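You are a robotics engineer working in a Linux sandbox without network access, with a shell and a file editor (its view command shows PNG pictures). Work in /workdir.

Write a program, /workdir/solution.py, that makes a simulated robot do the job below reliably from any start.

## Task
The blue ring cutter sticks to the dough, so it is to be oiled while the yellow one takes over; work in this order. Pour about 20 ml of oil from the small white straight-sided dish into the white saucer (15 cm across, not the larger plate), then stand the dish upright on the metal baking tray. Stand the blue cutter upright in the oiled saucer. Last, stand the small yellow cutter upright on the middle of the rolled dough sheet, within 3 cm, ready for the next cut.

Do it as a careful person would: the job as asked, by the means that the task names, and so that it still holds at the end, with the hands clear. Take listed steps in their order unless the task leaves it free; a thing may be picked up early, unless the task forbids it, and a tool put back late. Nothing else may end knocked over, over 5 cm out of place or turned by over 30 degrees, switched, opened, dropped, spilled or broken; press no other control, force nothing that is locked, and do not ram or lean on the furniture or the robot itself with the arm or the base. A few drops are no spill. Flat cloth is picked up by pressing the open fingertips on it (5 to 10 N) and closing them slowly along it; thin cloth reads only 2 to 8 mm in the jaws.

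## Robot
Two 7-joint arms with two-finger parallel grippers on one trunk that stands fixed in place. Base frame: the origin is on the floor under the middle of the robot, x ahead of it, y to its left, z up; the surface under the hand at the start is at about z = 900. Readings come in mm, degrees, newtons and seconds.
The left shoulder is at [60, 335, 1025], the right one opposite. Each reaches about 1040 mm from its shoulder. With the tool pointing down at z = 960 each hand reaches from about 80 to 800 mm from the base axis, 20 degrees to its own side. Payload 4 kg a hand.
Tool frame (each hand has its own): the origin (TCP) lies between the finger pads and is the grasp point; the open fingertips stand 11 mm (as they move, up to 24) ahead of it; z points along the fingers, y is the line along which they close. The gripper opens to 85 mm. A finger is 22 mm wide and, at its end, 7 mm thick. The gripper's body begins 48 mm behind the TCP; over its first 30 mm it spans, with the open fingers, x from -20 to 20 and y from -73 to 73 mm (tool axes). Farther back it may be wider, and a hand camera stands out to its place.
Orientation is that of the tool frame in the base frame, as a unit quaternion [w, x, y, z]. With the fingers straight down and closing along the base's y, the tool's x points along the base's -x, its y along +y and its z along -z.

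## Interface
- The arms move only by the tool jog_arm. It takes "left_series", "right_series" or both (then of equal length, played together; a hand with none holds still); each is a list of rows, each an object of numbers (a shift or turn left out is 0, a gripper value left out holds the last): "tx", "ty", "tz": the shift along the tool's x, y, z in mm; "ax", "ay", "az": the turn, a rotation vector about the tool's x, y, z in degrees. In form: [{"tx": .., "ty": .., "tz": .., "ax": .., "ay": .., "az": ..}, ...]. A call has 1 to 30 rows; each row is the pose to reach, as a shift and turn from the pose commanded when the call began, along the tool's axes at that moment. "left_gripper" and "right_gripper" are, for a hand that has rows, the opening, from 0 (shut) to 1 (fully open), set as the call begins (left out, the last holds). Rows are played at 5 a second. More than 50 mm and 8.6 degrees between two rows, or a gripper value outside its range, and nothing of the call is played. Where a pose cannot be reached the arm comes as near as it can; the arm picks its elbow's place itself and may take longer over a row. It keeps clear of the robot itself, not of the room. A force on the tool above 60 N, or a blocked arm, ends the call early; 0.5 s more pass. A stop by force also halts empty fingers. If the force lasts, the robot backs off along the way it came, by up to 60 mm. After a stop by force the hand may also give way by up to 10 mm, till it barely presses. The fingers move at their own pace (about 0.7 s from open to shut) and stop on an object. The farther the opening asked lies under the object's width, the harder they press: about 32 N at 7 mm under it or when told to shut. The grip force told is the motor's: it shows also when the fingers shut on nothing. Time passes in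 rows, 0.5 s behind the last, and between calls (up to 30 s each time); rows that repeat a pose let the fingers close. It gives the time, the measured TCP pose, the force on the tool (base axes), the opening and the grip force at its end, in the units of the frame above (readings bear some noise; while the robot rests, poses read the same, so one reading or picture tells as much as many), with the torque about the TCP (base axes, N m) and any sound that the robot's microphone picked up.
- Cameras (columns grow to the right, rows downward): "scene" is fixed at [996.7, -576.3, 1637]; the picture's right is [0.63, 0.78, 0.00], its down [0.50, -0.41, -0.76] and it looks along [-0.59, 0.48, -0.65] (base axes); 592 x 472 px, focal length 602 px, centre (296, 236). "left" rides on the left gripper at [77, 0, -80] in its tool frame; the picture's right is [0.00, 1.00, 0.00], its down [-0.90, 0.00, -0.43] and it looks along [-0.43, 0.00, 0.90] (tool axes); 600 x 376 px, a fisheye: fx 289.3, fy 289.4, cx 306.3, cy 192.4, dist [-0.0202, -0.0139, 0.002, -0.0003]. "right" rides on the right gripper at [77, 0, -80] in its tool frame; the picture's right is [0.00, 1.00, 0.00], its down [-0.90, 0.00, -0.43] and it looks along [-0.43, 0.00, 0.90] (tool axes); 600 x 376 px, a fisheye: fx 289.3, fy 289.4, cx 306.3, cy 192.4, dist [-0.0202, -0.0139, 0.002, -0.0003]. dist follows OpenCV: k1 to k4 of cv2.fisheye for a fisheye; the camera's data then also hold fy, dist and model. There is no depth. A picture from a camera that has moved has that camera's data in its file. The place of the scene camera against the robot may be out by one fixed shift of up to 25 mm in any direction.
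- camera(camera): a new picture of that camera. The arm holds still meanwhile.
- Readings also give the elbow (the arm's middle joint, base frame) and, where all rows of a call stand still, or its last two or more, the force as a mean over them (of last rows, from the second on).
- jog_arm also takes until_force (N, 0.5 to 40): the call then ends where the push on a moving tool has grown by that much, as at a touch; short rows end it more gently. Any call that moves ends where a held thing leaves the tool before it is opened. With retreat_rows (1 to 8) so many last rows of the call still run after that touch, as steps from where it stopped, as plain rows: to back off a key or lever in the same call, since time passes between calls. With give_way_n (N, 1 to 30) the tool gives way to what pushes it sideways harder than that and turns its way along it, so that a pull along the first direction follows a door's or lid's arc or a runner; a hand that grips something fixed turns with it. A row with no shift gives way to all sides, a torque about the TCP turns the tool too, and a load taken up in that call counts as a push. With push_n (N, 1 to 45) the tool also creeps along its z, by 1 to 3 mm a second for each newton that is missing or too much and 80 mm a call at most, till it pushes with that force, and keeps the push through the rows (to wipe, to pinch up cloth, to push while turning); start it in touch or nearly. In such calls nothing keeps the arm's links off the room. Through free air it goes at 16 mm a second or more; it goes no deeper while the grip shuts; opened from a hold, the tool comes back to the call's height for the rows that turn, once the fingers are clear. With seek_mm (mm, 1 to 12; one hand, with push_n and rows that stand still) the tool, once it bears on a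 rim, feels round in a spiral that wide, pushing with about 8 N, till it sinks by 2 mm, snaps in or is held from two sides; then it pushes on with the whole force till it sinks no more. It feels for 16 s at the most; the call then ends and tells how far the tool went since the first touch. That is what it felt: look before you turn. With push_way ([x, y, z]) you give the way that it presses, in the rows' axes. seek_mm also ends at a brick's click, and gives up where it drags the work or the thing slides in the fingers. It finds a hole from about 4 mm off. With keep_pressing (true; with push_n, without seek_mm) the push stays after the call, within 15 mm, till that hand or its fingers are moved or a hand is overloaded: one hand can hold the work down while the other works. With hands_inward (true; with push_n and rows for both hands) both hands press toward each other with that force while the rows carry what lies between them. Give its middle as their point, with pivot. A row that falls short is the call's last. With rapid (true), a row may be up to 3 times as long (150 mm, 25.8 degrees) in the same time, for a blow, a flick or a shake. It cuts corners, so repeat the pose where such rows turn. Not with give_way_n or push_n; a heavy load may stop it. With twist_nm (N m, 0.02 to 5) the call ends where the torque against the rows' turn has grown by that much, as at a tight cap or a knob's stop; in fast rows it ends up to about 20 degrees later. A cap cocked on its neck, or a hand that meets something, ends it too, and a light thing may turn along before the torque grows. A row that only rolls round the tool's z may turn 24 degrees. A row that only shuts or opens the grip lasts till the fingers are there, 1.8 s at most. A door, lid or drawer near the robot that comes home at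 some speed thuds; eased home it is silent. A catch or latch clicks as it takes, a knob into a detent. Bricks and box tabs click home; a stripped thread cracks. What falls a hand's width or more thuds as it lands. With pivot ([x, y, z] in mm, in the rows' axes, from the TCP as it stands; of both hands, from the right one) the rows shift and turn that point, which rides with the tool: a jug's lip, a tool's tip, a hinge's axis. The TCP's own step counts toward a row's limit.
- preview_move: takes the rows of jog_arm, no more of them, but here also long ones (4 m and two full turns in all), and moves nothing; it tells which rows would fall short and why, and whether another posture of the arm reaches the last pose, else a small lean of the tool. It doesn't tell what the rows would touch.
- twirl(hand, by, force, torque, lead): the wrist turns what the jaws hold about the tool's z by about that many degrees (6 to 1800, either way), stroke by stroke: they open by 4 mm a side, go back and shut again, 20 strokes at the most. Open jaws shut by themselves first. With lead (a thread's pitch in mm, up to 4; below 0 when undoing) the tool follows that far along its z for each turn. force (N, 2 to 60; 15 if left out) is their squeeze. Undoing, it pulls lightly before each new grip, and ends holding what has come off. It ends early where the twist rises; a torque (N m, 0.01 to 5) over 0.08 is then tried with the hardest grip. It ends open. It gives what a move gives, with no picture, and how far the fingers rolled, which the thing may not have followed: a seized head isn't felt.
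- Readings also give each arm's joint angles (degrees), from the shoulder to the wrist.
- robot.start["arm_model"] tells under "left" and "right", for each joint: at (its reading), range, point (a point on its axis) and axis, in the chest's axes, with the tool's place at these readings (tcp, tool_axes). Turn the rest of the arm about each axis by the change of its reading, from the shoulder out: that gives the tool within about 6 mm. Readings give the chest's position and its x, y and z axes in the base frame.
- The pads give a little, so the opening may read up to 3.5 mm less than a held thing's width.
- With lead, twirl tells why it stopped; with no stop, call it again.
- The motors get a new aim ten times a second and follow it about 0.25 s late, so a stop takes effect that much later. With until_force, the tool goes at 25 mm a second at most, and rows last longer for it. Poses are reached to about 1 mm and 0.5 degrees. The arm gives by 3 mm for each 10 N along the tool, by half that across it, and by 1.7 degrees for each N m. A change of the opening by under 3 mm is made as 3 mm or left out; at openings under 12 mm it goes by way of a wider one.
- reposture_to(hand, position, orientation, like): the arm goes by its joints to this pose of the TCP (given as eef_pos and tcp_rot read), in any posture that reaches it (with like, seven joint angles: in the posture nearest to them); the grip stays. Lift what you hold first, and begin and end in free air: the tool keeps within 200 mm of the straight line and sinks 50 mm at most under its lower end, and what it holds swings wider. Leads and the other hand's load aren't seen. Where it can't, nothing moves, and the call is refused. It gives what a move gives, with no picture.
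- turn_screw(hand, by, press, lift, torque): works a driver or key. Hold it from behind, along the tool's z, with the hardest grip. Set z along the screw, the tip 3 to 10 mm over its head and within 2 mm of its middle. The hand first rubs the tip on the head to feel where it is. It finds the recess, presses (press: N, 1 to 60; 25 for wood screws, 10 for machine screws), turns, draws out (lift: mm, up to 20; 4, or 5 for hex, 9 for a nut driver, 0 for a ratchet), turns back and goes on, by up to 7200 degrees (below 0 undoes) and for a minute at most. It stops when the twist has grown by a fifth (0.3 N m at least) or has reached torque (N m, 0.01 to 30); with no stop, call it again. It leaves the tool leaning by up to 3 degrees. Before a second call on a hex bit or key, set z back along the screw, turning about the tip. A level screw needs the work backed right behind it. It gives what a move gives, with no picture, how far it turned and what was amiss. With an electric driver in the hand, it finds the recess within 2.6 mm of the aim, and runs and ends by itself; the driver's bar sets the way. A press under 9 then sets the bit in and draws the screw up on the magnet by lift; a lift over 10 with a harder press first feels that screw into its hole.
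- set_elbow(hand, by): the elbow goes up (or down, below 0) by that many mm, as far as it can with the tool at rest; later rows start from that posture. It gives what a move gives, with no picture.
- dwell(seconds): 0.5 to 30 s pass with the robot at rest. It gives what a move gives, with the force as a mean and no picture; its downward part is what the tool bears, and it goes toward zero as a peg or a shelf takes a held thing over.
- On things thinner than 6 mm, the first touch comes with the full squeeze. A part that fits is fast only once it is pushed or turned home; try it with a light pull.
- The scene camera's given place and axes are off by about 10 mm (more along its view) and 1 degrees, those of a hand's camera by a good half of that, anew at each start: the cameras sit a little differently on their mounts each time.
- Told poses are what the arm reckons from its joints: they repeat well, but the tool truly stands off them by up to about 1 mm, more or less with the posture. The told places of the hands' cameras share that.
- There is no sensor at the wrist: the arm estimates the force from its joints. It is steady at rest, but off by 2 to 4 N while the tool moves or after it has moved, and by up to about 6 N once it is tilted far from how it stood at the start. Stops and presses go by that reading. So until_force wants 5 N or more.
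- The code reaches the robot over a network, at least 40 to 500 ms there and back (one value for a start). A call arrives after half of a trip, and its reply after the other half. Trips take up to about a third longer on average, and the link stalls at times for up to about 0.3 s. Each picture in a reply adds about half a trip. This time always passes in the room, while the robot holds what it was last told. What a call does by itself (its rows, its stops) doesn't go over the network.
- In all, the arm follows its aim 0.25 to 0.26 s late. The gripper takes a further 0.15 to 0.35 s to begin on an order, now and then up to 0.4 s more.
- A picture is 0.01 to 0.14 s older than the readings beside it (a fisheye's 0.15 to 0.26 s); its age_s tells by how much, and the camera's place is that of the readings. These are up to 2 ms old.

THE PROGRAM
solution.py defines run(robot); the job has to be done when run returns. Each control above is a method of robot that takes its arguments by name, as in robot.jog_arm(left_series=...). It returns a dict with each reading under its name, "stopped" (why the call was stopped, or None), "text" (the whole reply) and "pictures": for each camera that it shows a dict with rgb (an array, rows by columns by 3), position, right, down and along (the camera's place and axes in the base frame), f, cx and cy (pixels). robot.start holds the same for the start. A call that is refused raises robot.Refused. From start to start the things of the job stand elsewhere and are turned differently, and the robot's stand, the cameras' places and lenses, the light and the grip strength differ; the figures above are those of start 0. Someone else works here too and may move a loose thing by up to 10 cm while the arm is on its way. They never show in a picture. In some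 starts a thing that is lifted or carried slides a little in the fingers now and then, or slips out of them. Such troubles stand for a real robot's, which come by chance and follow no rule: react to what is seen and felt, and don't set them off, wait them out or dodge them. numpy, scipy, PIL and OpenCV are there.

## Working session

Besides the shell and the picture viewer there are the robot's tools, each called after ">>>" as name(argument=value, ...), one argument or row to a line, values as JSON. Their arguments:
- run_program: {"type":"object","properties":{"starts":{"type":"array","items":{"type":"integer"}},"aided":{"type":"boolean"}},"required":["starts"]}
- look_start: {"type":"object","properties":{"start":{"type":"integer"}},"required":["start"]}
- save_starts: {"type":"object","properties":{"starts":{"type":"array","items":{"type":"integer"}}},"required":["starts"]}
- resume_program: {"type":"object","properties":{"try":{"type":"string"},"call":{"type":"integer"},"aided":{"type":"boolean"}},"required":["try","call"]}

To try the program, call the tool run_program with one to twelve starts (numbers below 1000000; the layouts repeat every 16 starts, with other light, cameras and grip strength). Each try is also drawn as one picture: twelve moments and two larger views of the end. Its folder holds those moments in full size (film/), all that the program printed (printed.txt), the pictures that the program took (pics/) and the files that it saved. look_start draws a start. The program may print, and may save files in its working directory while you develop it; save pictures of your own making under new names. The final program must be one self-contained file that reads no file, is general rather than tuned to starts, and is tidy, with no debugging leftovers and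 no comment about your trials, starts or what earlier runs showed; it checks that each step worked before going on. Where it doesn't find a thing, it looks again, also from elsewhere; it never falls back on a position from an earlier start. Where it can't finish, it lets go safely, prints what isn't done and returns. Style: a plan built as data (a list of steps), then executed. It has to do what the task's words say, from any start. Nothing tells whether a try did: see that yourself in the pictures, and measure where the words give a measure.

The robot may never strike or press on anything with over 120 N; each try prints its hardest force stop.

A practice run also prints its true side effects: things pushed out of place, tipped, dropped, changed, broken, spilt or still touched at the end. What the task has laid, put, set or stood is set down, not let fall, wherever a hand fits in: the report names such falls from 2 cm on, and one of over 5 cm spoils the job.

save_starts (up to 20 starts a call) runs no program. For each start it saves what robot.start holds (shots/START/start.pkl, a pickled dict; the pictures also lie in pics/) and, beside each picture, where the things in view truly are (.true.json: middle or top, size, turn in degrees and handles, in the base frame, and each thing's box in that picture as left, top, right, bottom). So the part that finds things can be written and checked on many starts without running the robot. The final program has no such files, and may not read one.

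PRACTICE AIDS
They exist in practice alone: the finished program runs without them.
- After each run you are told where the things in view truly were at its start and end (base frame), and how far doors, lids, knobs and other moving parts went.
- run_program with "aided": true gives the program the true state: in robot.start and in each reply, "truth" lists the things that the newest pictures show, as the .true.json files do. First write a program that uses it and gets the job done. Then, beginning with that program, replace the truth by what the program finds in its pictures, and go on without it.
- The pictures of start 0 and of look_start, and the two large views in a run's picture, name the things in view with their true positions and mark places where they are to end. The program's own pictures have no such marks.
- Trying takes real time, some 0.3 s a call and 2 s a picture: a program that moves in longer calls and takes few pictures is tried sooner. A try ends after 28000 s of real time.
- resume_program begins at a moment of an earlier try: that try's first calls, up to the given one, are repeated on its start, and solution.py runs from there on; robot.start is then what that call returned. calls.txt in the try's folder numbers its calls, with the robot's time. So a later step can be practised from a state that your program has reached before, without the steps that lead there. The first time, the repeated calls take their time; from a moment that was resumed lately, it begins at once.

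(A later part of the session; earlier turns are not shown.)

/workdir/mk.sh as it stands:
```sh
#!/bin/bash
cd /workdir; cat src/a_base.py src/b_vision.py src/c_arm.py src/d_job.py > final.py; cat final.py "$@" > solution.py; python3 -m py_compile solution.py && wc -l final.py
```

```bash
cd /workdir && ./mk.sh && cmp final.py solution.py && wc -l solution.py && diff final_035.py solution.py; ls; python3 -m pyflakes solution.py 2>/dev/null | head
```

```text
1540 final.py
1540 solution.py
794a795,802
>     def rise(self):
>         """Take the hand up from among the things; at full stretch, as nearly as it can."""
>         if self.hand.p[2] < CLEAR - 10:
>             with contextlib.suppress(OutOfReach):
>                 self.move(self.hand.at_height(CLEAR + 5), LOADED)
>         if self.hand.p[2] < CLEAR - 25:
>             raise Trouble(f"the {self.side} hand cannot get clear of the things")
> 
800c808
<         self.move(self.hand.at_height(CLEAR + 5), LOADED)
---
>         self.rise()
804,805c812
<         if self.hand.p[2] < CLEAR - 15:
<             self.move(self.hand.at_height(CLEAR), LOADED)
---
>         self.rise()
1354,1355c1361
<             if arm.hand.p[2] < CLEAR - 5:
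<                 arm.move(arm.hand.at_height(CLEAR + 5), LOADED)
---
>             arm.rise()
__pycache__
dev
final.py
final_022.py
final_032.py
final_035.py
mk.sh
mont.py
pics
runs
shots
solution.py
src
src_016
src_019
src_030
src_035
start0
summ.py
```

```bash
cd /workdir && sed -n 1,420p solution.py
```

```text
"""Oil a saucer from a dish, then stand the dish and two dough cutters in their places.

Lengths are in mm, angles in degrees, volumes in ml, and places in the robot's base frame.
A hand's frame is its tool frame with y and z reversed, so that z is up when the fingers
point down; its x is the camera's side. A thing's frame lies in the middle of its foot.
"""
import contextlib
import copy
import functools
import itertools
from dataclasses import dataclass, replace

import cv2
import numpy as np
from scipy.ndimage import gaussian_filter1d, map_coordinates, maximum_filter
from scipy.optimize import brentq, minimize
from scipy.spatial.transform import Rotation


class Trouble(Exception):
    """An action did not work out; it may be tried again."""


class OutOfReach(Trouble):
    """An arm could not follow its rows."""


# ------------------------------------------------------------------------------ geometry

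UP = np.array([0.0, 0.0, 1.0])
FLIP = np.diag([1.0, -1.0, -1.0])


def turn(x=0.0, y=0.0, z=0.0):
    """The matrix of a rotation vector."""
    return Rotation.from_rotvec(np.radians([x, y, z])).as_matrix()


def turn_vector(matrix):
    return np.degrees(Rotation.from_matrix(matrix).as_rotvec())


def wrap(angle):
    return (angle + 180) % 360 - 180


def unit(vectors):
    return vectors / np.maximum(np.linalg.norm(vectors, axis=-1, keepdims=True), 1e-9)


def apart(a, b):
    """The distance of two places, seen from above."""
    return float(np.hypot(a[0] - b[0], a[1] - b[1]))


def circles(rings, count):
    """Points round the z axis on each (radius, height) ring."""
    a = np.arange(count) * 2 * np.pi / count
    return np.array([np.c_[r * np.cos(a), r * np.sin(a), np.full(count, z)] for r, z in rings])


class Pose:
    """A place p with axes R."""

    def __init__(self, p=(0, 0, 0), R=np.eye(3)):
        self.p, self.R = np.array(p, float), R

    def __matmul__(self, other):
        return Pose(self.place(other.p), self.R @ other.R)

    def place(self, points):
        return np.asarray(points, float) @ self.R.T + self.p

    def local(self, points):
        return (np.asarray(points, float) - self.p) @ self.R

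    def inverse(self):
        return Pose(self.local([0, 0, 0]), self.R.T)

    def at_height(self, z):
        return Pose([*self.p[:2], z], self.R)

    def raised(self, by):
        return Pose(self.p + by * UP, self.R)

    def at_yaw(self, yaw):
        """The pose turned about its own z till it heads along yaw."""
        return Pose(self.p, self.R @ turn(z=yaw - self.yaw))

    def gap_to(self, other):
        """The distance and the angle to another pose."""
        return np.linalg.norm(other.p - self.p), np.linalg.norm(turn_vector(self.R.T @ other.R))

    @property
    def tilt(self):
        return float(np.degrees(np.arccos(np.clip(self.R[2, 2], -1, 1))))

    @property
    def yaw(self):
        R = self.R
        return float(np.degrees(np.arctan2(R[1, 0] - R[0, 1], R[0, 0] + R[1, 1])))


def aimed(p, yaw, lean=0.0, roll=0.0):
    """A pose whose x heads along yaw; lean swings the fingers toward the camera's side."""
    return Pose(p, turn(z=yaw) @ turn(x=roll) @ turn(y=-lean))


# -------------------------------------------------------------------------------- things

TABLE = 900.0
WORKSPACE = np.array([400.0, -50.0, TABLE]), 700.0      # middle and radius of the area searched
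FRONT = 150.0                                           # no thing stands at a smaller x


@dataclass(frozen=True)
class Round:
    """A round thing, told by (radius, height) rings."""
    name: str
    colour: str
    outline: tuple
    roughness: float        # how far the real outline strays from the rings
    hollows: tuple = ()     # sets of rings, seen through which its colour is weaker
    ground: str = "duller"  # what it is seen against: "duller", "any", or "alike" (no outline)

    @property
    def radius(self):
        return max(r for r, _ in self.outline)

    @property
    def height(self):
        return max(z for _, z in self.outline)

    @property
    def middle(self):
        return self.height / 2 * UP

    def lying(self, footing, heading, tilt=97.0):
        """Its pose on its side, with its top heading some way."""
        return aimed(footing + self.radius * UP, heading, -tilt) @ Pose(-self.middle)

    @property
    def edges(self):
        """Sets of rings, each with 1 if the colour fades outward across it, -1 if inward."""
        outlines = [] if self.ground == "alike" else [(self.outline, 1)]
        return outlines + [(rings, -1) for rings in self.hollows]


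@dataclass(frozen=True)
class Flat:
    """A flat thing that others are stood on."""
    name: str
    top: float              # height of the face that bears them


SAUCER = Round("saucer", "white", ((74.8, 19.3),), 0.4)
DISH_MOUTH, DISH_BOTTOM = (40.55, 45.0), (38.1, 9.0)
DISH = Round("oil dish", "white", ((45.0, 44.8), (43.0, 2.0)), 0.6, ((DISH_MOUTH,),))
DISH_ON_METAL = replace(DISH, hollows=((DISH_MOUTH,), (DISH_MOUTH, DISH_BOTTOM)), ground="alike")
BLUE = Round("blue cutter", "blue", ((27.7, 33.4), (30.5, 17.0), (28.8, 0.5)), 1.2,
             (((25.9, 33.4), (28.8, 0.5)),))
YELLOW = Round("yellow cutter", "yellow", ((20.7, 33.3), (23.5, 17.0), (22.3, 0.5)), 1.2,
               (((18.5, 33.3), (21.2, 0.5)),))
TRAY = Flat("baking tray", 4.0)
DOUGH = Flat("dough sheet", 8.0)
THINGS = SAUCER, TRAY, DOUGH, DISH, BLUE, YELLOW

UPRIGHT = 6.0                                   # a thing tilted less than this stands upright
FALLEN = 45.0                                   # one tilted more than this lies on its side
SAUCER_FLOOR = 6.5
TRAY_HALF, TRAY_RIM = np.array([195.0, 135.0]), 18.0
DISH_FLOOR, DISH_BORE = 7.4, 38.1               # the dish's hollow: its floor's height, its radius
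DISH_LIP = np.array([0.0, -45.0, 46.0])


# -------------------------------------------------------------------------------- vision

RING_POINTS = 96


class View:
    """A picture with its camera. Pixels hidden by the robot or its load read as NaN."""

    def __init__(self, picture):
        self.rgb = np.array(picture["rgb"], np.float32)
        axes = np.array([picture["right"], picture["down"], picture["along"]], float).T
        self.told = self.pose = Pose(picture["position"], Rotation.from_matrix(axes).as_matrix())
        self.focal = np.array([picture["f"], picture.get("fy", picture["f"])], float)
        self.centre = np.array([picture["cx"], picture["cy"]], float)
        self.fisheye = picture["dist"] if picture.get("model") == "fisheye" else None
        if self.fisheye is not None:
            rows, columns = np.indices(self.rgb.shape[:2])
            off_axis = np.hypot(columns - self.centre[0], rows - self.centre[1]) / self.focal[0]
            self.rgb[off_axis > 1.03] = np.nan

    def remounted(self, mount):
        """The same picture with the camera shifted and turned on its mount."""
        view = copy.copy(self)
        view.pose = self.told @ Pose(mount[:3], turn(*mount[3:]))
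        return view

    def project(self, points):
        q = self.pose.local(points)
        if self.fisheye is None:
            return q[..., :2] / np.maximum(q[..., 2:], 1.0) * self.focal + self.centre
        angle = np.minimum(np.arctan2(np.hypot(q[..., :1], q[..., 1:2]), q[..., 2:]), 1.6)
        bent = angle * np.polyval([*self.fisheye[::-1], 1.0], angle * angle)
        return unit(q[..., :2]) * bent * self.focal + self.centre

    def hiding(self, *bodies):
        """The same picture without what these convex bodies cover."""
        cover = np.zeros(self.rgb.shape[:2], np.uint8)
        for points in bodies:
            pixels = np.clip(self.project(np.reshape(points, (-1, 3))), -9999, 9999)
            cv2.fillConvexPoly(cover, cv2.convexHull(pixels.round().astype(np.int32)), 1)
        view = copy.copy(self)
        view.rgb = self.rgb.copy()
        view.rgb[cv2.dilate(cover, np.ones((5, 5), np.uint8)) > 0] = np.nan
        return view

    def tint(self, colour):
        """How strongly each pixel shows a colour."""
        r, g, b = np.moveaxis(self.rgb, 2, 0)
        if colour == "blue":
            return np.maximum(np.minimum(g, b) - r, 0)
        if colour == "yellow":
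            return np.maximum(np.minimum(r, g) - b, 0)
        return np.minimum(np.minimum(r, g), b)

    def sample(self, image, points):
        """The image's values where a grid of points shows."""
        pixels = np.clip(self.project(points), -9, 9999).astype(np.float32)
        return cv2.remap(image, pixels[..., 0], pixels[..., 1], cv2.INTER_LINEAR,
                         borderMode=cv2.BORDER_CONSTANT, borderValue=(np.nan,) * 4)


def level_grid(middle, half, z, step):
    """Points on a level square, rows along x and columns along y."""
    ticks = np.arange(-(half // step), half // step + 1) * step
    x, y = np.meshgrid(middle[0] + ticks, middle[1] + ticks, indexing="ij")
    return np.dstack([x, y, np.full_like(x, z, float)])


def slopes(view, image, grid):
    """Toward where the image grows on a grid, as vectors of nearly unit length at edges."""
    plan = cv2.GaussianBlur(view.sample(image, grid), (5, 5), 0.9)
    slope = np.nan_to_num(np.dstack(np.gradient(plan)))
    return slope / (np.linalg.norm(slope, axis=2, keepdims=True) + 4.0)


def pattern_match(field, points, weights, step):
    """For each cell of a field, the weighted mean of the field at points laid round that cell."""
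    cells = np.round(points[:, :2] / step).astype(int)
    size = np.abs(cells).max()
    kernel = np.zeros((2 * size + 1, 2 * size + 1, field.shape[2]), np.float32)
    np.add.at(kernel, tuple((cells + size).T), weights / len(points))
    return sum(cv2.filter2D(field[..., k], -1, kernel[..., k], borderType=cv2.BORDER_CONSTANT)
               for k in range(field.shape[2]))


def trace(view, image, rings, pose, window, falling, ground):
    """Look for edges, up to window mm off, round some rings or round what shows through them.

    falling is 1 for the first, where the image falls outward, and -1 for the second. Gives
    the rings' points, the edges' pixels, the normals and the edges' strengths (0 for none).
    """
    points = circles(rings, RING_POINTS)
    pixels = view.project(pose.place(points))
    tangents = np.roll(pixels, -1, 1) - np.roll(pixels, 1, 1)
    normals = unit(tangents[..., ::-1] * [1, -1])
    outward = ((pixels - pixels.mean(1, keepdims=True)) * normals).sum((1, 2), keepdims=True)
    points, pixels = points.reshape(-1, 3), pixels.reshape(-1, 2)
    normals = (normals * np.sign(outward)).reshape(-1, 2)
    beyond = pixels @ normals.T - (pixels * normals).sum(1)     # of each point, past each tangent
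    bounding = beyond.max(0 if falling == 1 else 1) < 0.05
    points, pixels, normals = points[bounding], pixels[bounding], normals[bounding] * falling

    reach = max(2.5, window * pixels_per_mm(view, pose))
    offsets = np.arange(-reach, reach + 0.01, 0.25)
    across = pixels[:, None] + offsets[:, None] * normals[:, None]
    values = map_coordinates(image, [across[..., 1], across[..., 0]], order=1, cval=np.nan)
    seen = np.isfinite(values).all(1)
    fall = -4 * gaussian_filter1d(values[seen], 3, axis=1, order=1, mode="nearest")
    if falling == 1 and ground == "any":
        fall = np.abs(fall)
    best = (fall * (1 - 0.5 * (offsets / reach) ** 2)).argmax(1)
    strength = fall[np.arange(len(best)), best] * (best > 1) * (best < len(offsets) - 2)
    edges = pixels[seen] + offsets[best, None] * normals[seen]
    return points[seen], edges, normals[seen], np.maximum(strength, 0)


def pixels_per_mm(view, pose):
    return view.focal[0] / np.linalg.norm(pose.place([0, 0, 25]) - view.pose.p)


@dataclass
class Fit:
    pose: Pose
    support: float          # share of the visible outline that has an edge on it
    seen: float = 1.0       # share of the outline that is visible
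    mount: np.ndarray = None

    @property
    def evidence(self):
        return self.support * (1 + self.seen)


def fit(views, thing, guess, spread, windows=(5, 3, 2), mount_spread=(0,) * 6):
    """Move a thing, and the camera on its mount, till the thing's outline lies on edges.

    spread tells how far the guess may be off: along its x, y and z, and about its x and y.
    """
    scale = np.array([*spread, *mount_spread], float)
    free = np.flatnonzero(scale)
    images = [view.tint(thing.colour) for view in views]
    middle = Pose([0, 0, 0.6 * thing.height])

    def state(x):
        pose = guess @ middle @ Pose(x[:3], turn(*x[3:5])) @ middle.inverse()
        return pose, [view.remounted(x[5:]) for view in views] if scale[5:].any() else views

    def misses(x, traces):
        pose, cameras = state(x)
        return np.concatenate([((cameras[k].project(pose.place(points)) - edges) * normals).sum(1)
                               for k, points, edges, normals, _ in traces])

    x = np.zeros(11)
    for window in windows:
        pose, cameras = state(x)
        traces = [(k, *trace(cameras[k], images[k], rings, pose, window, falling, thing.ground))
                  for k in range(len(views)) for rings, falling in thing.edges]
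        strength = np.concatenate([t[4] for t in traces])
        slack = 0.4 + pixels_per_mm(cameras[0], pose) * max(thing.roughness, window / 5)
        for _ in range(4):
            miss = misses(x, traces)
            weight = np.clip(strength / 12, 0, 1) ** 2 / (1 + (miss / slack) ** 2) ** 2 / slack ** 2
            rates = np.array([misses(x + 1e-4 * scale * (np.arange(11) == k), traces) - miss
                              for k in free]) / 1e-4
            normal = (rates * weight) @ rates.T + np.eye(len(free))
            pull = (rates * weight) @ miss + x[free] / scale[free]
            x[free] -= scale[free] * np.linalg.solve(normal, pull)
    hits = (np.abs(misses(x, traces)) < 1.3 * slack) & (strength > 4)
    whole = RING_POINTS * len(thing.edges) * len(views)
    return Fit(state(x)[0], hits.sum() / max(len(hits), 0.4 * whole), len(hits) / whole, x[5:])


def fit_held(view, thing, hand, grip):
    """The best fit of a held thing that may have slid or turned between the fingers."""
    held = hand @ grip.inverse()
    if thing.colour == "white":
        thing = replace(thing, ground="any")

    def fit_from(guess):
        return fit([view], thing, guess, (5, 3, 5, 3, 6), (3.5, 2.5, 2, 2))

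    def merit(found):
        slide = (found.pose.place(thing.middle) - held.place(thing.middle)) @ hand.R
        return (found.support - np.abs(slide) @ (0.008, 0, 0.004) - 0.05 * max(0, abs(slide[1]) - 3)
                - 0.004 * found.pose.gap_to(held)[1])

    fits = [fit_from(held)]
    if merit(fits[0]) < 0.93:
        for x, z, angle in itertools.product((-5, 0, 5), range(-24, 19, 6), (-9, 0, 9)):
            fits.append(fit_from(hand @ Pose([x, 0, z], turn(y=angle)) @ grip.inverse()))
    return fit_from(max(fits, key=merit).pose)


def coloured(rgb, colour):
    """Which pixels have the hue of a cutter."""
    hue, saturation, value = np.moveaxis(cv2.cvtColor(np.nan_to_num(rgb), cv2.COLOR_RGB2HSV), 2, 0)
    low, high = {"blue": (175, 215), "yellow": (28, 60)}[colour]
    return (hue > low) & (hue < high) & (saturation > 0.22) & (saturation * value > 18)


def has_colour(view, thing, pose):
    """Whether a cutter's wall shows the cutter's hue nearly all round."""
    if thing.colour == "white":
        return True
    wall = [(r - inset, z) for r, z in thing.outline[:2] for inset in (0.5, 1.5, 3)]
    rgb = view.sample(view.rgb, pose.place(circles(wall, 36)))
    seen = np.isfinite(rgb).all((0, 2))
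    return seen.sum() > 10 and coloured(rgb, thing.colour).any(0)[seen].mean() > 0.75


def within_reach(grid, near, reach):
    """Which points of a grid lie near a place and in front of the robot."""
    return (np.linalg.norm(grid[..., :2] - near[:2], axis=2) < reach) & (grid[..., 0] > FRONT)


def likely_spots(view, thing, near, reach, z):
    """Places within reach at which edges run as they would round a thing at height z."""
    step = 2.0
    image = view.tint(thing.colour)
    spots = []
    for rings, falling in thing.edges:
        match = 0
        for radius, height in (rings[0], rings[-1]):
            grid = level_grid(near, reach + thing.radius, z + height, step)
            ring = circles([(radius, 0)], 180)[0]
            inward = -falling * unit(ring)[:, :2]
            match += pattern_match(slopes(view, image, grid), ring, inward, step)
        peaks = within_reach(grid, near, reach) & (match == maximum_filter(match, 9))
        spots += list(grid[peaks][np.argsort(-match[peaks])[:5 if falling == 1 else 3]])
    return [np.array([x, y, z]) for x, y, _ in spots]


def ranked_fits(view, thing, guesses, spread):
    """The fits from some guesses that have the thing's colour, the best first."""
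    fits = [fit([view], thing, guess, spread, (thing.radius / 8, 4, 2.5, 2)) for guess in guesses]
    return sorted((f for f in fits if has_colour(view, thing, f.pose)),
                  key=lambda f: -f.evidence)


def find_upright(view, thing, near, reach, z, spread):
    """A thing that stands at height z within reach of a place, or None."""
    fits = ranked_fits(view, thing, map(Pose, likely_spots(view, thing, near, reach, z)), spread)
    needed = 0.6 if thing.colour == "white" and view.fisheye is None else 0.75
    return next((f for f in fits if f.support > needed), None)
```

```bash
cd /workdir && sed -n 420,900p solution.py
```

```text
def find_tilted(view, thing, near, reach, z):
    """A thing that rests with one side on something higher than z, or None."""
    random = np.random.default_rng(0)
    middle = Pose(thing.middle)

    def shaken(pose):
        shake = Pose(random.normal(0, 4, 3), turn(*random.normal(0, 6, 2)))
        return pose @ middle @ shake @ middle.inverse()

    guesses = [aimed(spot + thing.middle, yaw, 16) @ middle.inverse()
               for spot in likely_spots(view, thing, near, reach, z + 10)
               for yaw in range(0, 360, 60)]
    for _ in range(3):
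        fits = ranked_fits(view, thing, guesses, (12, 12, 6, 10, 10))[:3]
        guesses = [f.pose for f in fits] + [shaken(f.pose) for f in fits * 14]
    return next((f for f in fits if f.support > 0.8 and f.pose.tilt < 40), None)


def find_lying(view, thing, near, reach, z):
    """A cutter on its side, by the shape of its patch of colour: its top is the slimmer end."""
    patch = coloured(view.rgb, thing.colour).astype(np.float32)
    grid = level_grid(near, reach, z + thing.radius, 2.0)
    tint = np.nan_to_num(view.tint(thing.colour)) * cv2.dilate(patch, np.ones((3, 3)))
    plan = np.nan_to_num(view.sample(tint, grid))
    match = cv2.GaussianBlur(plan, (0, 0), 6) - cv2.GaussianBlur(plan, (0, 0), 16)
    spot = grid[np.unravel_index(match.argmax(), match.shape)]

    top, shoulder, foot = thing.outline
    halves = circles([top, (top[0], shoulder[1]), shoulder, foot], 32).reshape(2, -1, 3)
    zoom, half = 3, int(1.8 * thing.radius * pixels_per_mm(view, Pose(spot)))
    corner = view.project(spot).round() - half
    tint = cv2.warpAffine(tint, np.c_[np.eye(2), -corner] * zoom, (2 * half * zoom,) * 2)
    shown = tint > max(0.45 * np.percentile(tint, 90), 10)

    def pose_at(x, y, lift, heading, dip):
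        return thing.lying(spot + [x, y, lift - thing.radius], heading, 97 + dip)

    def mismatch(numbers):
        shape = np.zeros(shown.shape, np.uint8)
        for points in halves:
            pixels = (view.project(pose_at(*numbers).place(points)) - corner) * zoom
            cv2.fillConvexPoly(shape, cv2.convexHull(pixels.round().astype(np.int32)), 1)
        oddness = numbers ** 2 @ (0, 0, 5e-4, 0, 5e-5)
        return (1 + (shape != shown).sum()) / (1 + shown.sum()) + oddness

    steps = np.r_[np.zeros((1, 5)), np.diag([4, 4, 3, 20, 8])]
    best = min((minimize(mismatch, steps[0], method="Nelder-Mead",
                         options={"initial_simplex": steps + [0, 0, 0, heading, 0], "maxfev": 200})
                for heading in range(0, 360, 45)), key=lambda result: result.fun)
    return Fit(pose_at(*best.x), 1 - best.fun) if best.fun < 0.2 else None


def tray_rim(*insets):
    """Points round the tray, so far inside its outline, and the inward direction at each."""
    points, inward = [], []
    for inset, axis, side in itertools.product(insets, (0, 1), (-1, 1)):
        normal, along = np.eye(3)[axis] * side, np.eye(3)[1 - axis]
        run = np.arange(20 - TRAY_HALF[1 - axis], TRAY_HALF[1 - axis] - 20, 2.0)
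        points += [normal * (TRAY_HALF[axis] - inset) + along * s for s in run]
        inward += [-normal] * len(run)
    return np.array(points), np.array(inward)


def doubled(vectors):
    """Level vectors with their angles doubled, so that opposite ones become alike."""
    x, y = vectors[..., 0], vectors[..., 1]
    return np.stack([x * x - y * y, 2 * x * y], -1)


def find_tray(view, near, reach):
    """The tray, x along its length: a frame of lines round a plain grey floor. Or None."""
    step = 5.0
    fine = level_grid(near, reach + 240, TABLE + TRAY_RIM, step / 2)
    grid = fine[::2, ::2]
    white = np.log(view.tint("white") + 25)
    lines = cv2.pyrDown(doubled(slopes(view, 100 * white, fine)))
    slope = slopes(view, 60 * cv2.GaussianBlur(white, (3, 3), 0), grid)
    rgb = view.sample(view.rgb, grid)
    grey = (rgb.min(2) > 50) & (rgb.min(2) > 0.65 * rgb.max(2))
    plain = np.where(grey, 1 - 2 * np.linalg.norm(slope, axis=2), -1) * np.isfinite(rgb[..., 0])

    (rim, inward), (frame, across) = tray_rim(0), tray_rim(4, 12, 20)
    floor = level_grid((0, 0), TRAY_HALF[0], 0, step).reshape(-1, 3)
    floor = floor[(np.abs(floor[:, :2]) < TRAY_HALF - 30).all(1)]
    distance = np.linalg.norm(grid[..., :2] - near[:2], axis=2)
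    penalty = np.where(within_reach(grid, near, reach), 0.03 * distance / reach, 9.0)
    options = []
    for yaw in range(0, 180, 3):
        R = turn(z=yaw)
        match = (pattern_match(lines, frame @ R.T, doubled(across @ R.T), step)
                 + 0.3 * pattern_match(slope, rim @ R.T, (inward @ R.T)[:, :2], step)
                 + 0.2 * pattern_match(plain[..., None].astype(np.float32), floor @ R.T, 1, step))
        match -= penalty
        cell = np.unravel_index(match.argmax(), match.shape)
        options.append((float(match[cell]), Pose([*grid[cell][:2], TABLE], R)))
    match, pose = max(options, key=lambda option: option[0])
    seen = np.isfinite(view.sample(white, pose.place(frame + TRAY_RIM * UP)[None])).mean()
    return Fit(pose, match / seen, seen) if seen > 0.25 and match > 0.42 * seen else None


def find_dough(view, near, reach):
    """The middle of the pale sheet on the red mat, without the rounds cut from it. Or None."""
    step = 2.0
    grid = level_grid(near, reach + 200, TABLE + DOUGH.top, step)
    rgb = view.sample(view.rgb, grid)
    r, g, b = np.moveaxis(np.nan_to_num(rgb), 2, 0)
    red = (r > 70) & (g < 0.72 * r) & (b < 0.8 * r)
    pale = (g > 90) & (g > 0.85 * r) & (b > 0.62 * g) & (r > 0.7 * g)

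    def disc(size):
        return cv2.getStructuringElement(cv2.MORPH_ELLIPSE, (size, size))

    mask = cv2.morphologyEx(pale.astype(np.uint8), cv2.MORPH_OPEN, disc(5))
    mask = cv2.morphologyEx(mask, cv2.MORPH_CLOSE, disc(7))
    outlines = cv2.findContours(mask, cv2.RETR_EXTERNAL, cv2.CHAIN_APPROX_SIMPLE)[0]
    for outline in sorted(outlines, key=cv2.contourArea, reverse=True):
        sheet = cv2.fillConvexPoly(np.zeros_like(mask), cv2.convexHull(outline), 1)
        border = cv2.dilate(sheet, disc(13)) > cv2.dilate(sheet, disc(5))
        uncut = cv2.morphologyEx(sheet * ~red, cv2.MORPH_OPEN, disc(35)) > 0
        if uncut.sum() * step ** 2 < 20000 or sheet.sum() * step ** 2 > 100000:
            continue
        middle = grid[uncut].mean(0)
        if red[border].mean() > 0.3 and apart(middle, near) < reach:
            return Fit(Pose([*middle[:2], TABLE]), float(red[border].mean()))
    return None


# ----------------------------------------------------------------------------------- oil

OIL_SCALE = 1.15                    # the dish holds more than a plain cylinder of its bore
OIL_BULGE = 1.5                     # how high oil stands over the lip before it runs
SAUCER_SLOPE = (30.0, 74.8), (7.5, 18.5)                # radii of the saucer's bowl, its heights
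POOL_VOLUME = (38.0, 41.0, 44.0, 47.0, 55.0), (9.0, 14.0, 20.0, 26.0, 46.0)   # radii, volumes


def oil_volume(level, tilt):
    """The oil in the tilted dish whose surface lies that high over the middle of its foot."""
    z = np.linspace(DISH_FLOOR, DISH.height, 300)
    sin, cos = np.sin(np.radians(max(tilt, 0.1))), np.cos(np.radians(tilt))
    chord = np.clip((level - z * cos) / sin / DISH_BORE, -1, 1)
    areas = DISH_BORE ** 2 * (np.arccos(-chord) + chord * np.sqrt(1 - chord ** 2))
    return OIL_SCALE * areas.mean() * (z[-1] - z[0]) / 1000


def oil_kept(tilt):
    """The most oil that stays in the dish at this tilt."""
    a = np.radians(tilt)
    return oil_volume(DISH.height * np.cos(a) - DISH_MOUTH[0] * np.sin(a) + OIL_BULGE, tilt)


def gauge_oil(view, dish):
    """The oil in the held dish, from the height at which its floor turns yellow. Or None."""
    floor = level_grid((0, 0), DISH_BORE, DISH_FLOOR, 0.5).reshape(-1, 3)
    floor = floor[np.hypot(floor[:, 0], floor[:, 1]) < DISH_BORE - 2]
    eye = dish.local(view.pose.p)
    at_mouth = floor + (eye - floor) * (DISH.height - DISH_FLOOR) / (eye[2] - DISH_FLOOR)
    points = dish.place(floor[np.hypot(at_mouth[:, 0], at_mouth[:, 1]) < DISH_BORE])
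    r, g, b = view.sample(view.rgb, points[None])[0].T + 3
    yellow, heights = np.log((r + g) / 2 / b), points[:, 2] - dish.p[2]
    yellow, heights = yellow[np.isfinite(yellow)], heights[np.isfinite(yellow)]
    bands = np.round(heights / 0.3).astype(int)
    levels = np.array([k for k in np.unique(bands) if (bands == k).sum() >= 8])
    profile = np.array([np.median(yellow[bands == k]) for k in levels])
    if len(profile) < 20:
        return None
    limit = np.percentile(profile, 5) + 0.14
    dry = np.flatnonzero((profile < limit) & (levels > levels[profile.argmax()]))
    if not len(dry) or profile.max() < limit + 0.1:
        return None
    k = dry[0]
    return oil_volume(0.3 * np.interp(limit, profile[[k, k - 1]], levels[[k, k - 1]]), dish.tilt)


def gauge_pool(view, saucer):
    """The oil in the saucer, from the radius of its pool. None unless that is a clean circle."""
    radii = np.arange(30, 60, 0.25)
    rings = circles([(r, np.interp(r, *SAUCER_SLOPE)) for r in radii], 72)
    white = np.log(view.sample(view.tint("white"), rings + [*saucer[:2], TABLE]) + 10)
    rise = np.nan_to_num(gaussian_filter1d(white, 2, axis=0, order=1)) * (radii > 36.5)[:, None]
    clear = rise.max(0) > 0.03
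    edge = radii[rise.argmax(0)][clear]
    if len(edge) < 25:
        return None
    terms = np.c_[np.ones(len(edge)), unit(rings[0, clear, :2])]
    circle = np.array([np.median(edge), 0, 0])
    for slack in (3, 2, 1, 0.5, 0.5):
        weighted = terms.T / (1 + ((edge - terms @ circle) / slack) ** 2) ** 2
        circle = np.linalg.solve(weighted @ terms + np.diag([0, 0.3, 0.3]), weighted @ edge)
    if circle[0] < POOL_VOLUME[0][0] or (np.abs(edge - terms @ circle) < 0.6).mean() < 0.75:
        return None
    return float(np.interp(circle[0], *POOL_VOLUME))


# ---------------------------------------------------------------------------------- arms

CLEAR = TABLE + 100.0               # an empty hand at this height passes over everything
POLE = np.array([-50.0, 0.0])       # the post between the shoulders
CAMERA = np.array([77.0, 0.0, 80.0])
SIGHT = turn(y=17.5) @ -UP          # from the camera, past the fingertips
FREE, LOADED, GENTLE = (40, 8), (18, 5), (6, 2)     # paces, in mm and degrees a row
ROW_KEYS = "tx", "ty", "tz", "ax", "ay", "az"


def gripper_bodies(opening):
    """Convex pieces that cover the gripper, in the hand's frame."""
    half, tip = opening / 2, -24 + 13 * (opening / 85) ** 2
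    finger = [(9, half - 1, half + 9, tip - 1), (12, half - 1, half + 13, tip + 13),
              (12, half - 1, half + 17, tip + 45)]
    knuckle = [(13, half - 1, half + 29, tip + 44), (13, 0.6 * half, 60 + 0.3 * half, 62)]
    return [[(x, side * y, z) for depth, inner, outer, z in piece
             for x in (-depth, depth) for y in (inner, outer)]
            for piece in (finger, knuckle) for side in (-1, 1)]


@functools.lru_cache
def hand_points(*openings):
    """Corners of the gripper at some openings, of its base and of its camera."""
    base = circles([(40, 85), (50, 150)], 8).reshape(-1, 3)
    camera = [(100, y, z) for y in (-25, 25) for z in (60, 100)]
    return np.vstack([*itertools.chain(*map(gripper_bodies, openings)), base, camera])


class Arm:
    """One arm, with its camera and what it holds."""

    UPPER, FORE, HAND = 421.0, 314.0, 309.5

    def __init__(self, robot, side):
        self.robot, self.side = robot, side
        self.mirror = 1 if side == "right" else -1
        self.shoulder = np.array([60.0, -332.0 * self.mirror, 1025.0])
        self.mount = None           # the camera's error on its mount, once measured
        self.load = None            # the thing held
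        self.grip = Pose()          # the hand in the frame of the thing held
        self.read(robot.start)

    def read(self, reply):
        w, x, y, z = reply[f"{self.side}_tcp_rot"]
        tool_axes = Rotation.from_quat([x, y, z, w]).as_matrix()
        self.hand = Pose(reply[f"{self.side}_eef_pos"], tool_axes @ FLIP)
        self.opening = reply[f"{self.side}_opening"]
        self.joints = np.array(reply[f"{self.side}_joint angles"], float)
        self.elbow = np.array(reply[f"{self.side}_elbow"], float)

    @property
    def pose(self):
        """The pose of the load, or of the hand when it is empty."""
        return self.hand @ self.grip.inverse()

    @property
    def twist(self):
        """How far the wrist is wound, counterclockwise from above."""
        return self.mirror * self.joints[6]

    def bodies(self):
        """Convex pieces that cover the arm with some room to spare."""
        ball = circles([(45, -55), (72, 0), (45, 55)], 8)
        joints = [self.shoulder, self.elbow, *self.hand.place([self.HAND * UP, 100 * UP])]
        hand = self.hand.place(hand_points(round(self.opening)))
        return [hand] + [[a + ball, b + ball] for a, b in zip(joints, joints[1:])]

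    def bearing(self, p):
        """The heading of a place from the shoulder."""
        return float(np.degrees(np.arctan2(p[1] - self.shoulder[1], p[0] - self.shoulder[0])))

    def posture(self, hand):
        """Rough joint angles, shoulder to wrist, that reach a pose with the elbow up. Or None."""
        wrist = hand.place(self.HAND * UP)
        span = np.linalg.norm(wrist - self.shoulder)
        bend = (span ** 2 - self.UPPER ** 2 - self.FORE ** 2) / (2 * self.UPPER * self.FORE)
        if abs(bend) >= 1:
            return None
        along = (wrist - self.shoulder) / span
        rise = np.arccos((span ** 2 + self.UPPER ** 2 - self.FORE ** 2) / (2 * span * self.UPPER))
        upper = along * np.cos(rise) + unit(UP - along * along[2]) * np.sin(rise)
        fore = unit(along * span - upper * self.UPPER) @ hand.R
        angles = np.degrees([np.arccos(along[2]) - rise, 0, np.arccos(bend), 0, np.arccos(-fore[2]),
                             self.mirror * np.arctan2(-fore[1], fore[0])])
        return np.r_[self.mirror * self.bearing(wrist), angles]

    def ease(self, hand):
        """By how many degrees the joints stay clear of their ends and the wrist of the robot."""
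        q = self.posture(hand)
        if q is None:
            return -90.0
        wrist = hand.place(self.HAND * UP)
        room = min(apart(wrist, column) for column in (POLE, self.shoulder * [1, -1, 1]))
        return min(q[1] + 20, q[3] - 15, 135 - q[3], 3 * (q[5] - 28), 117 - q[5], 175 - abs(q[6]),
                   (room - 180) / 3)

    def series(self, poses):
        """The rows that take the load, or the empty hand, through some poses."""
        steps = [self.hand.inverse() @ pose @ self.grip for pose in poses]
        rows = [np.r_[FLIP @ step.p, FLIP @ turn_vector(step.R)].tolist() for step in steps]
        return {f"{self.side}_series": [dict(zip(ROW_KEYS, row)) for row in rows]}

    def reaches(self, poses):
        """Whether the robot says that it can take the load through some poses."""
        return "fall short" not in self.robot.preview_move(**self.series(poses))["text"]

    def holds(self):
        """Whether the load still keeps the fingers apart."""
        return self.load is not None and self.opening > HOLDS[self.load].width / 2

    def follow(self, poses, opening=None, guard=None):
        """Go through some poses. True if the guard, a force, ended the move at a touch."""
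        order = self.series([*poses, poses[-1], poses[-1]])
        if opening is not None:
            order[f"{self.side}_gripper"] = opening / 85
        if guard is not None:
            order["until_force"] = guard
        reply = self.robot.jog_arm(**order)
        self.read(reply)
        stopped = reply["stopped"] or ""
        if self.load and ("left the tool" in stopped or not self.holds()):
            raise Trouble(f"the {self.load.name} slipped in the fingers")
        if guard is not None and "as much as was asked" in stopped:
            return True
        if stopped:
            raise Trouble(f"the {self.side} arm {stopped}")
        distance, angle = self.pose.gap_to(poses[-1])
        if distance > 6 or angle > 3:
            raise OutOfReach(f"the {self.side} arm fell short of a pose")
        return False

    def way(self, goal):
        """The poses, by share, of a straight way to a goal on which the wrist never winds up.

        An upright load stays so. Otherwise it is the hand that leans evenly on the way.
        """
        grip = self.grip if max(self.pose.tilt, goal.tilt) > 20 else Pose()
        start, end = self.pose @ grip, goal @ grip
        twists = np.array([self.twist + wrap(start.yaw - self.bearing(start.p) - self.twist),
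                           wrap(end.yaw - self.bearing(end.p))])
        leans = np.array([turn_vector(turn(z=-self.bearing(pose.p)) @ pose.R @ turn(z=-twist))
                          for pose, twist in zip((start, end), twists)])

        def between(share):
            mix = np.array([1 - share, share])
            p = mix @ [start.p, end.p]
            R = turn(z=self.bearing(p)) @ turn(*mix @ leans) @ turn(z=mix @ twists)
            return Pose(p, R) @ grip.inverse()

        return between

    def move(self, goal, pace, opening=None, guard=None):
        """Go straight to a pose, starting and ending softly. True if the guard ended it."""
        between = self.way(goal)
        shares = np.linspace(0, 1, 21)
        gaps = np.array([between(a).gap_to(between(b)) for a, b in zip(shares, shares[1:])])
        count = max(1, int(np.ceil((gaps * 20 / pace).max())))
        legs = int(np.ceil(count / 25))
        speeds = np.r_[0.25, 0.75, np.ones(int(np.ceil(count / legs)) - 1), 0.6, 0.2]
        for leg in range(legs):
            poses = [between((leg + share) / legs) for share in np.cumsum(speeds) / speeds.sum()]
            if self.follow(poses, opening, guard):
                return True
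            if guard is None:
                self.raise_elbow()
        return False

    def raise_elbow(self):
        """Bring the elbow back up if it has swung out and down."""
        q = self.posture(self.hand)
        if q is None:
            return
        sag = self.shoulder[2] + self.UPPER * np.cos(np.radians(q[1])) - self.elbow[2]
        if sag > 50:
            with contextlib.suppress(self.robot.Refused):
                self.read(self.robot.set_elbow(hand=self.side, by=float(sag)))

    def set_fingers(self, opening):
        self.follow([self.pose] * 5, opening)

    def rise(self):
        """Take the hand up from among the things; at full stretch, as nearly as it can."""
        if self.hand.p[2] < CLEAR - 10:
            with contextlib.suppress(OutOfReach):
                self.move(self.hand.at_height(CLEAR + 5), LOADED)
        if self.hand.p[2] < CLEAR - 25:
            raise Trouble(f"the {self.side} hand cannot get clear of the things")

    def let_go(self):
        """Open the fingers and rise clear of what they held."""
        opening = HOLDS[self.load].opening
        self.load, self.grip = None, Pose()
        self.set_fingers(opening)
        self.rise()

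    def travel(self, goal, opening=85):
        """Take the empty hand to a pose over the things, rising first if it is among them."""
        self.rise()
        with contextlib.suppress(OutOfReach):
            self.move(goal, FREE, opening)
            swing = self.joints[0] - self.mirror * self.bearing(goal.place(self.HAND * UP))
            if abs(swing) < 80 and abs(self.joints[2]) < 80:
                return
        self.untwist(goal)
        self.move(goal, FREE, opening)

    def untwist(self, goal):
        """Draw the hand in and up, then go by the joints to an elbow-up posture facing a pose."""
        def drawn_in(pose):
            spot = self.shoulder + turn(z=self.bearing(pose.p)) @ [430, 0, 0]
            return aimed([*spot[:2], CLEAR + 130], pose.yaw)

        with contextlib.suppress(OutOfReach):
            self.move(drawn_in(self.hand), FREE)
        if self.hand.p[2] < CLEAR + 40:
            raise Trouble(f"the {self.side} arm has no room to change its posture")
        station = drawn_in(goal)
        x, y, z, w = Rotation.from_matrix(station.R @ FLIP).as_quat().tolist()
        self.read(self.robot.reposture_to(hand=self.side, position=station.p.tolist(),
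                                          orientation=[w, x, y, z],
                                          like=self.posture(station).tolist()))

    def park(self):
        """Move the hand, if it is empty, up and out to its own side."""
        spot = np.array([400.0, -600.0 * self.mirror, TABLE + 290])
        if not self.load and np.linalg.norm(self.hand.p - spot) > 10:
            self.travel(aimed(spot, self.bearing(spot) + 90 * self.mirror))

    def look(self):
        """A picture from the hand's camera, without the gripper."""
        view = View(self.robot.camera(camera=self.side)["pictures"][self.side])
        if self.mount is not None:
            view = view.remounted(self.mount)
        return view.hiding(*map(self.hand.place, gripper_bodies(self.opening)))

    def past_load(self, view):
        """The same picture without the load."""
        return view.hiding(self.pose.place(circles(self.load.outline, 24)))

    def viewpoints(self, target, distance):
        """Comfortable poses from which the camera has a place in the middle of its picture."""
        poses = []
        twists, leans, rolls = range(-140, 141, 20), range(-10, 51, 15), (-20, 0, 20)
        for twist, lean, roll in itertools.product(twists, leans, rolls):
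            R = aimed(target, self.bearing(target) + twist, lean, roll).R
            hand = Pose(target - R @ (CAMERA + distance * SIGHT), R)
            if hand.p[2] >= CLEAR - 4 and self.ease(hand) > 12:
                poses.append(hand)
        return poses

    def face(self, target, distance):
        """Bring the camera over a place, as squarely as is comfortable, and take a picture."""
        def cost(hand):
            slant = np.degrees(np.arccos(-(hand.R @ SIGHT)[2]))
            return slant + 0.08 * self.hand.gap_to(hand)[1] - min(self.ease(hand), 25)

        poses = self.viewpoints(target, distance)
        if not poses:
            raise Trouble(f"the {self.side} camera cannot get a view")
        self.travel(min(poses, key=cost))
        return self.look()


# ------------------------------------------------------------------------------ planning

@dataclass(frozen=True)
class Hold:
    """How a thing is taken and carried."""
    contact: tuple          # the point between the pads, in the thing's frame
    depth: float            # how far that point lies ahead of the TCP
    roll: float
    leans: tuple
    opening: float          # of the fingers as they come and go
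    width: float            # what the fingers read when they hold it
    carry: float            # how high over the table its foot is carried

    def grip(self, lean):
        return aimed(self.contact, 0, lean, self.roll) @ Pose(self.depth * UP)


CUTTER_LEANS = -15, 0, 10, 20, 30, 40
RIGHTING_LEAN = 60                  # takes a fallen cutter so that it can be stood up
TURNING_LEANS = 100, 130, -90, -60  # these only serve to lay it another way
HOLDS = {
    DISH: Hold((0, 42, 43.5), 0, -3.7, (0, 15, 30), opening=27, width=6.5, carry=45),
    BLUE: Hold((0, 0, 17), 12, 0, CUTTER_LEANS, opening=83, width=59, carry=30),
```

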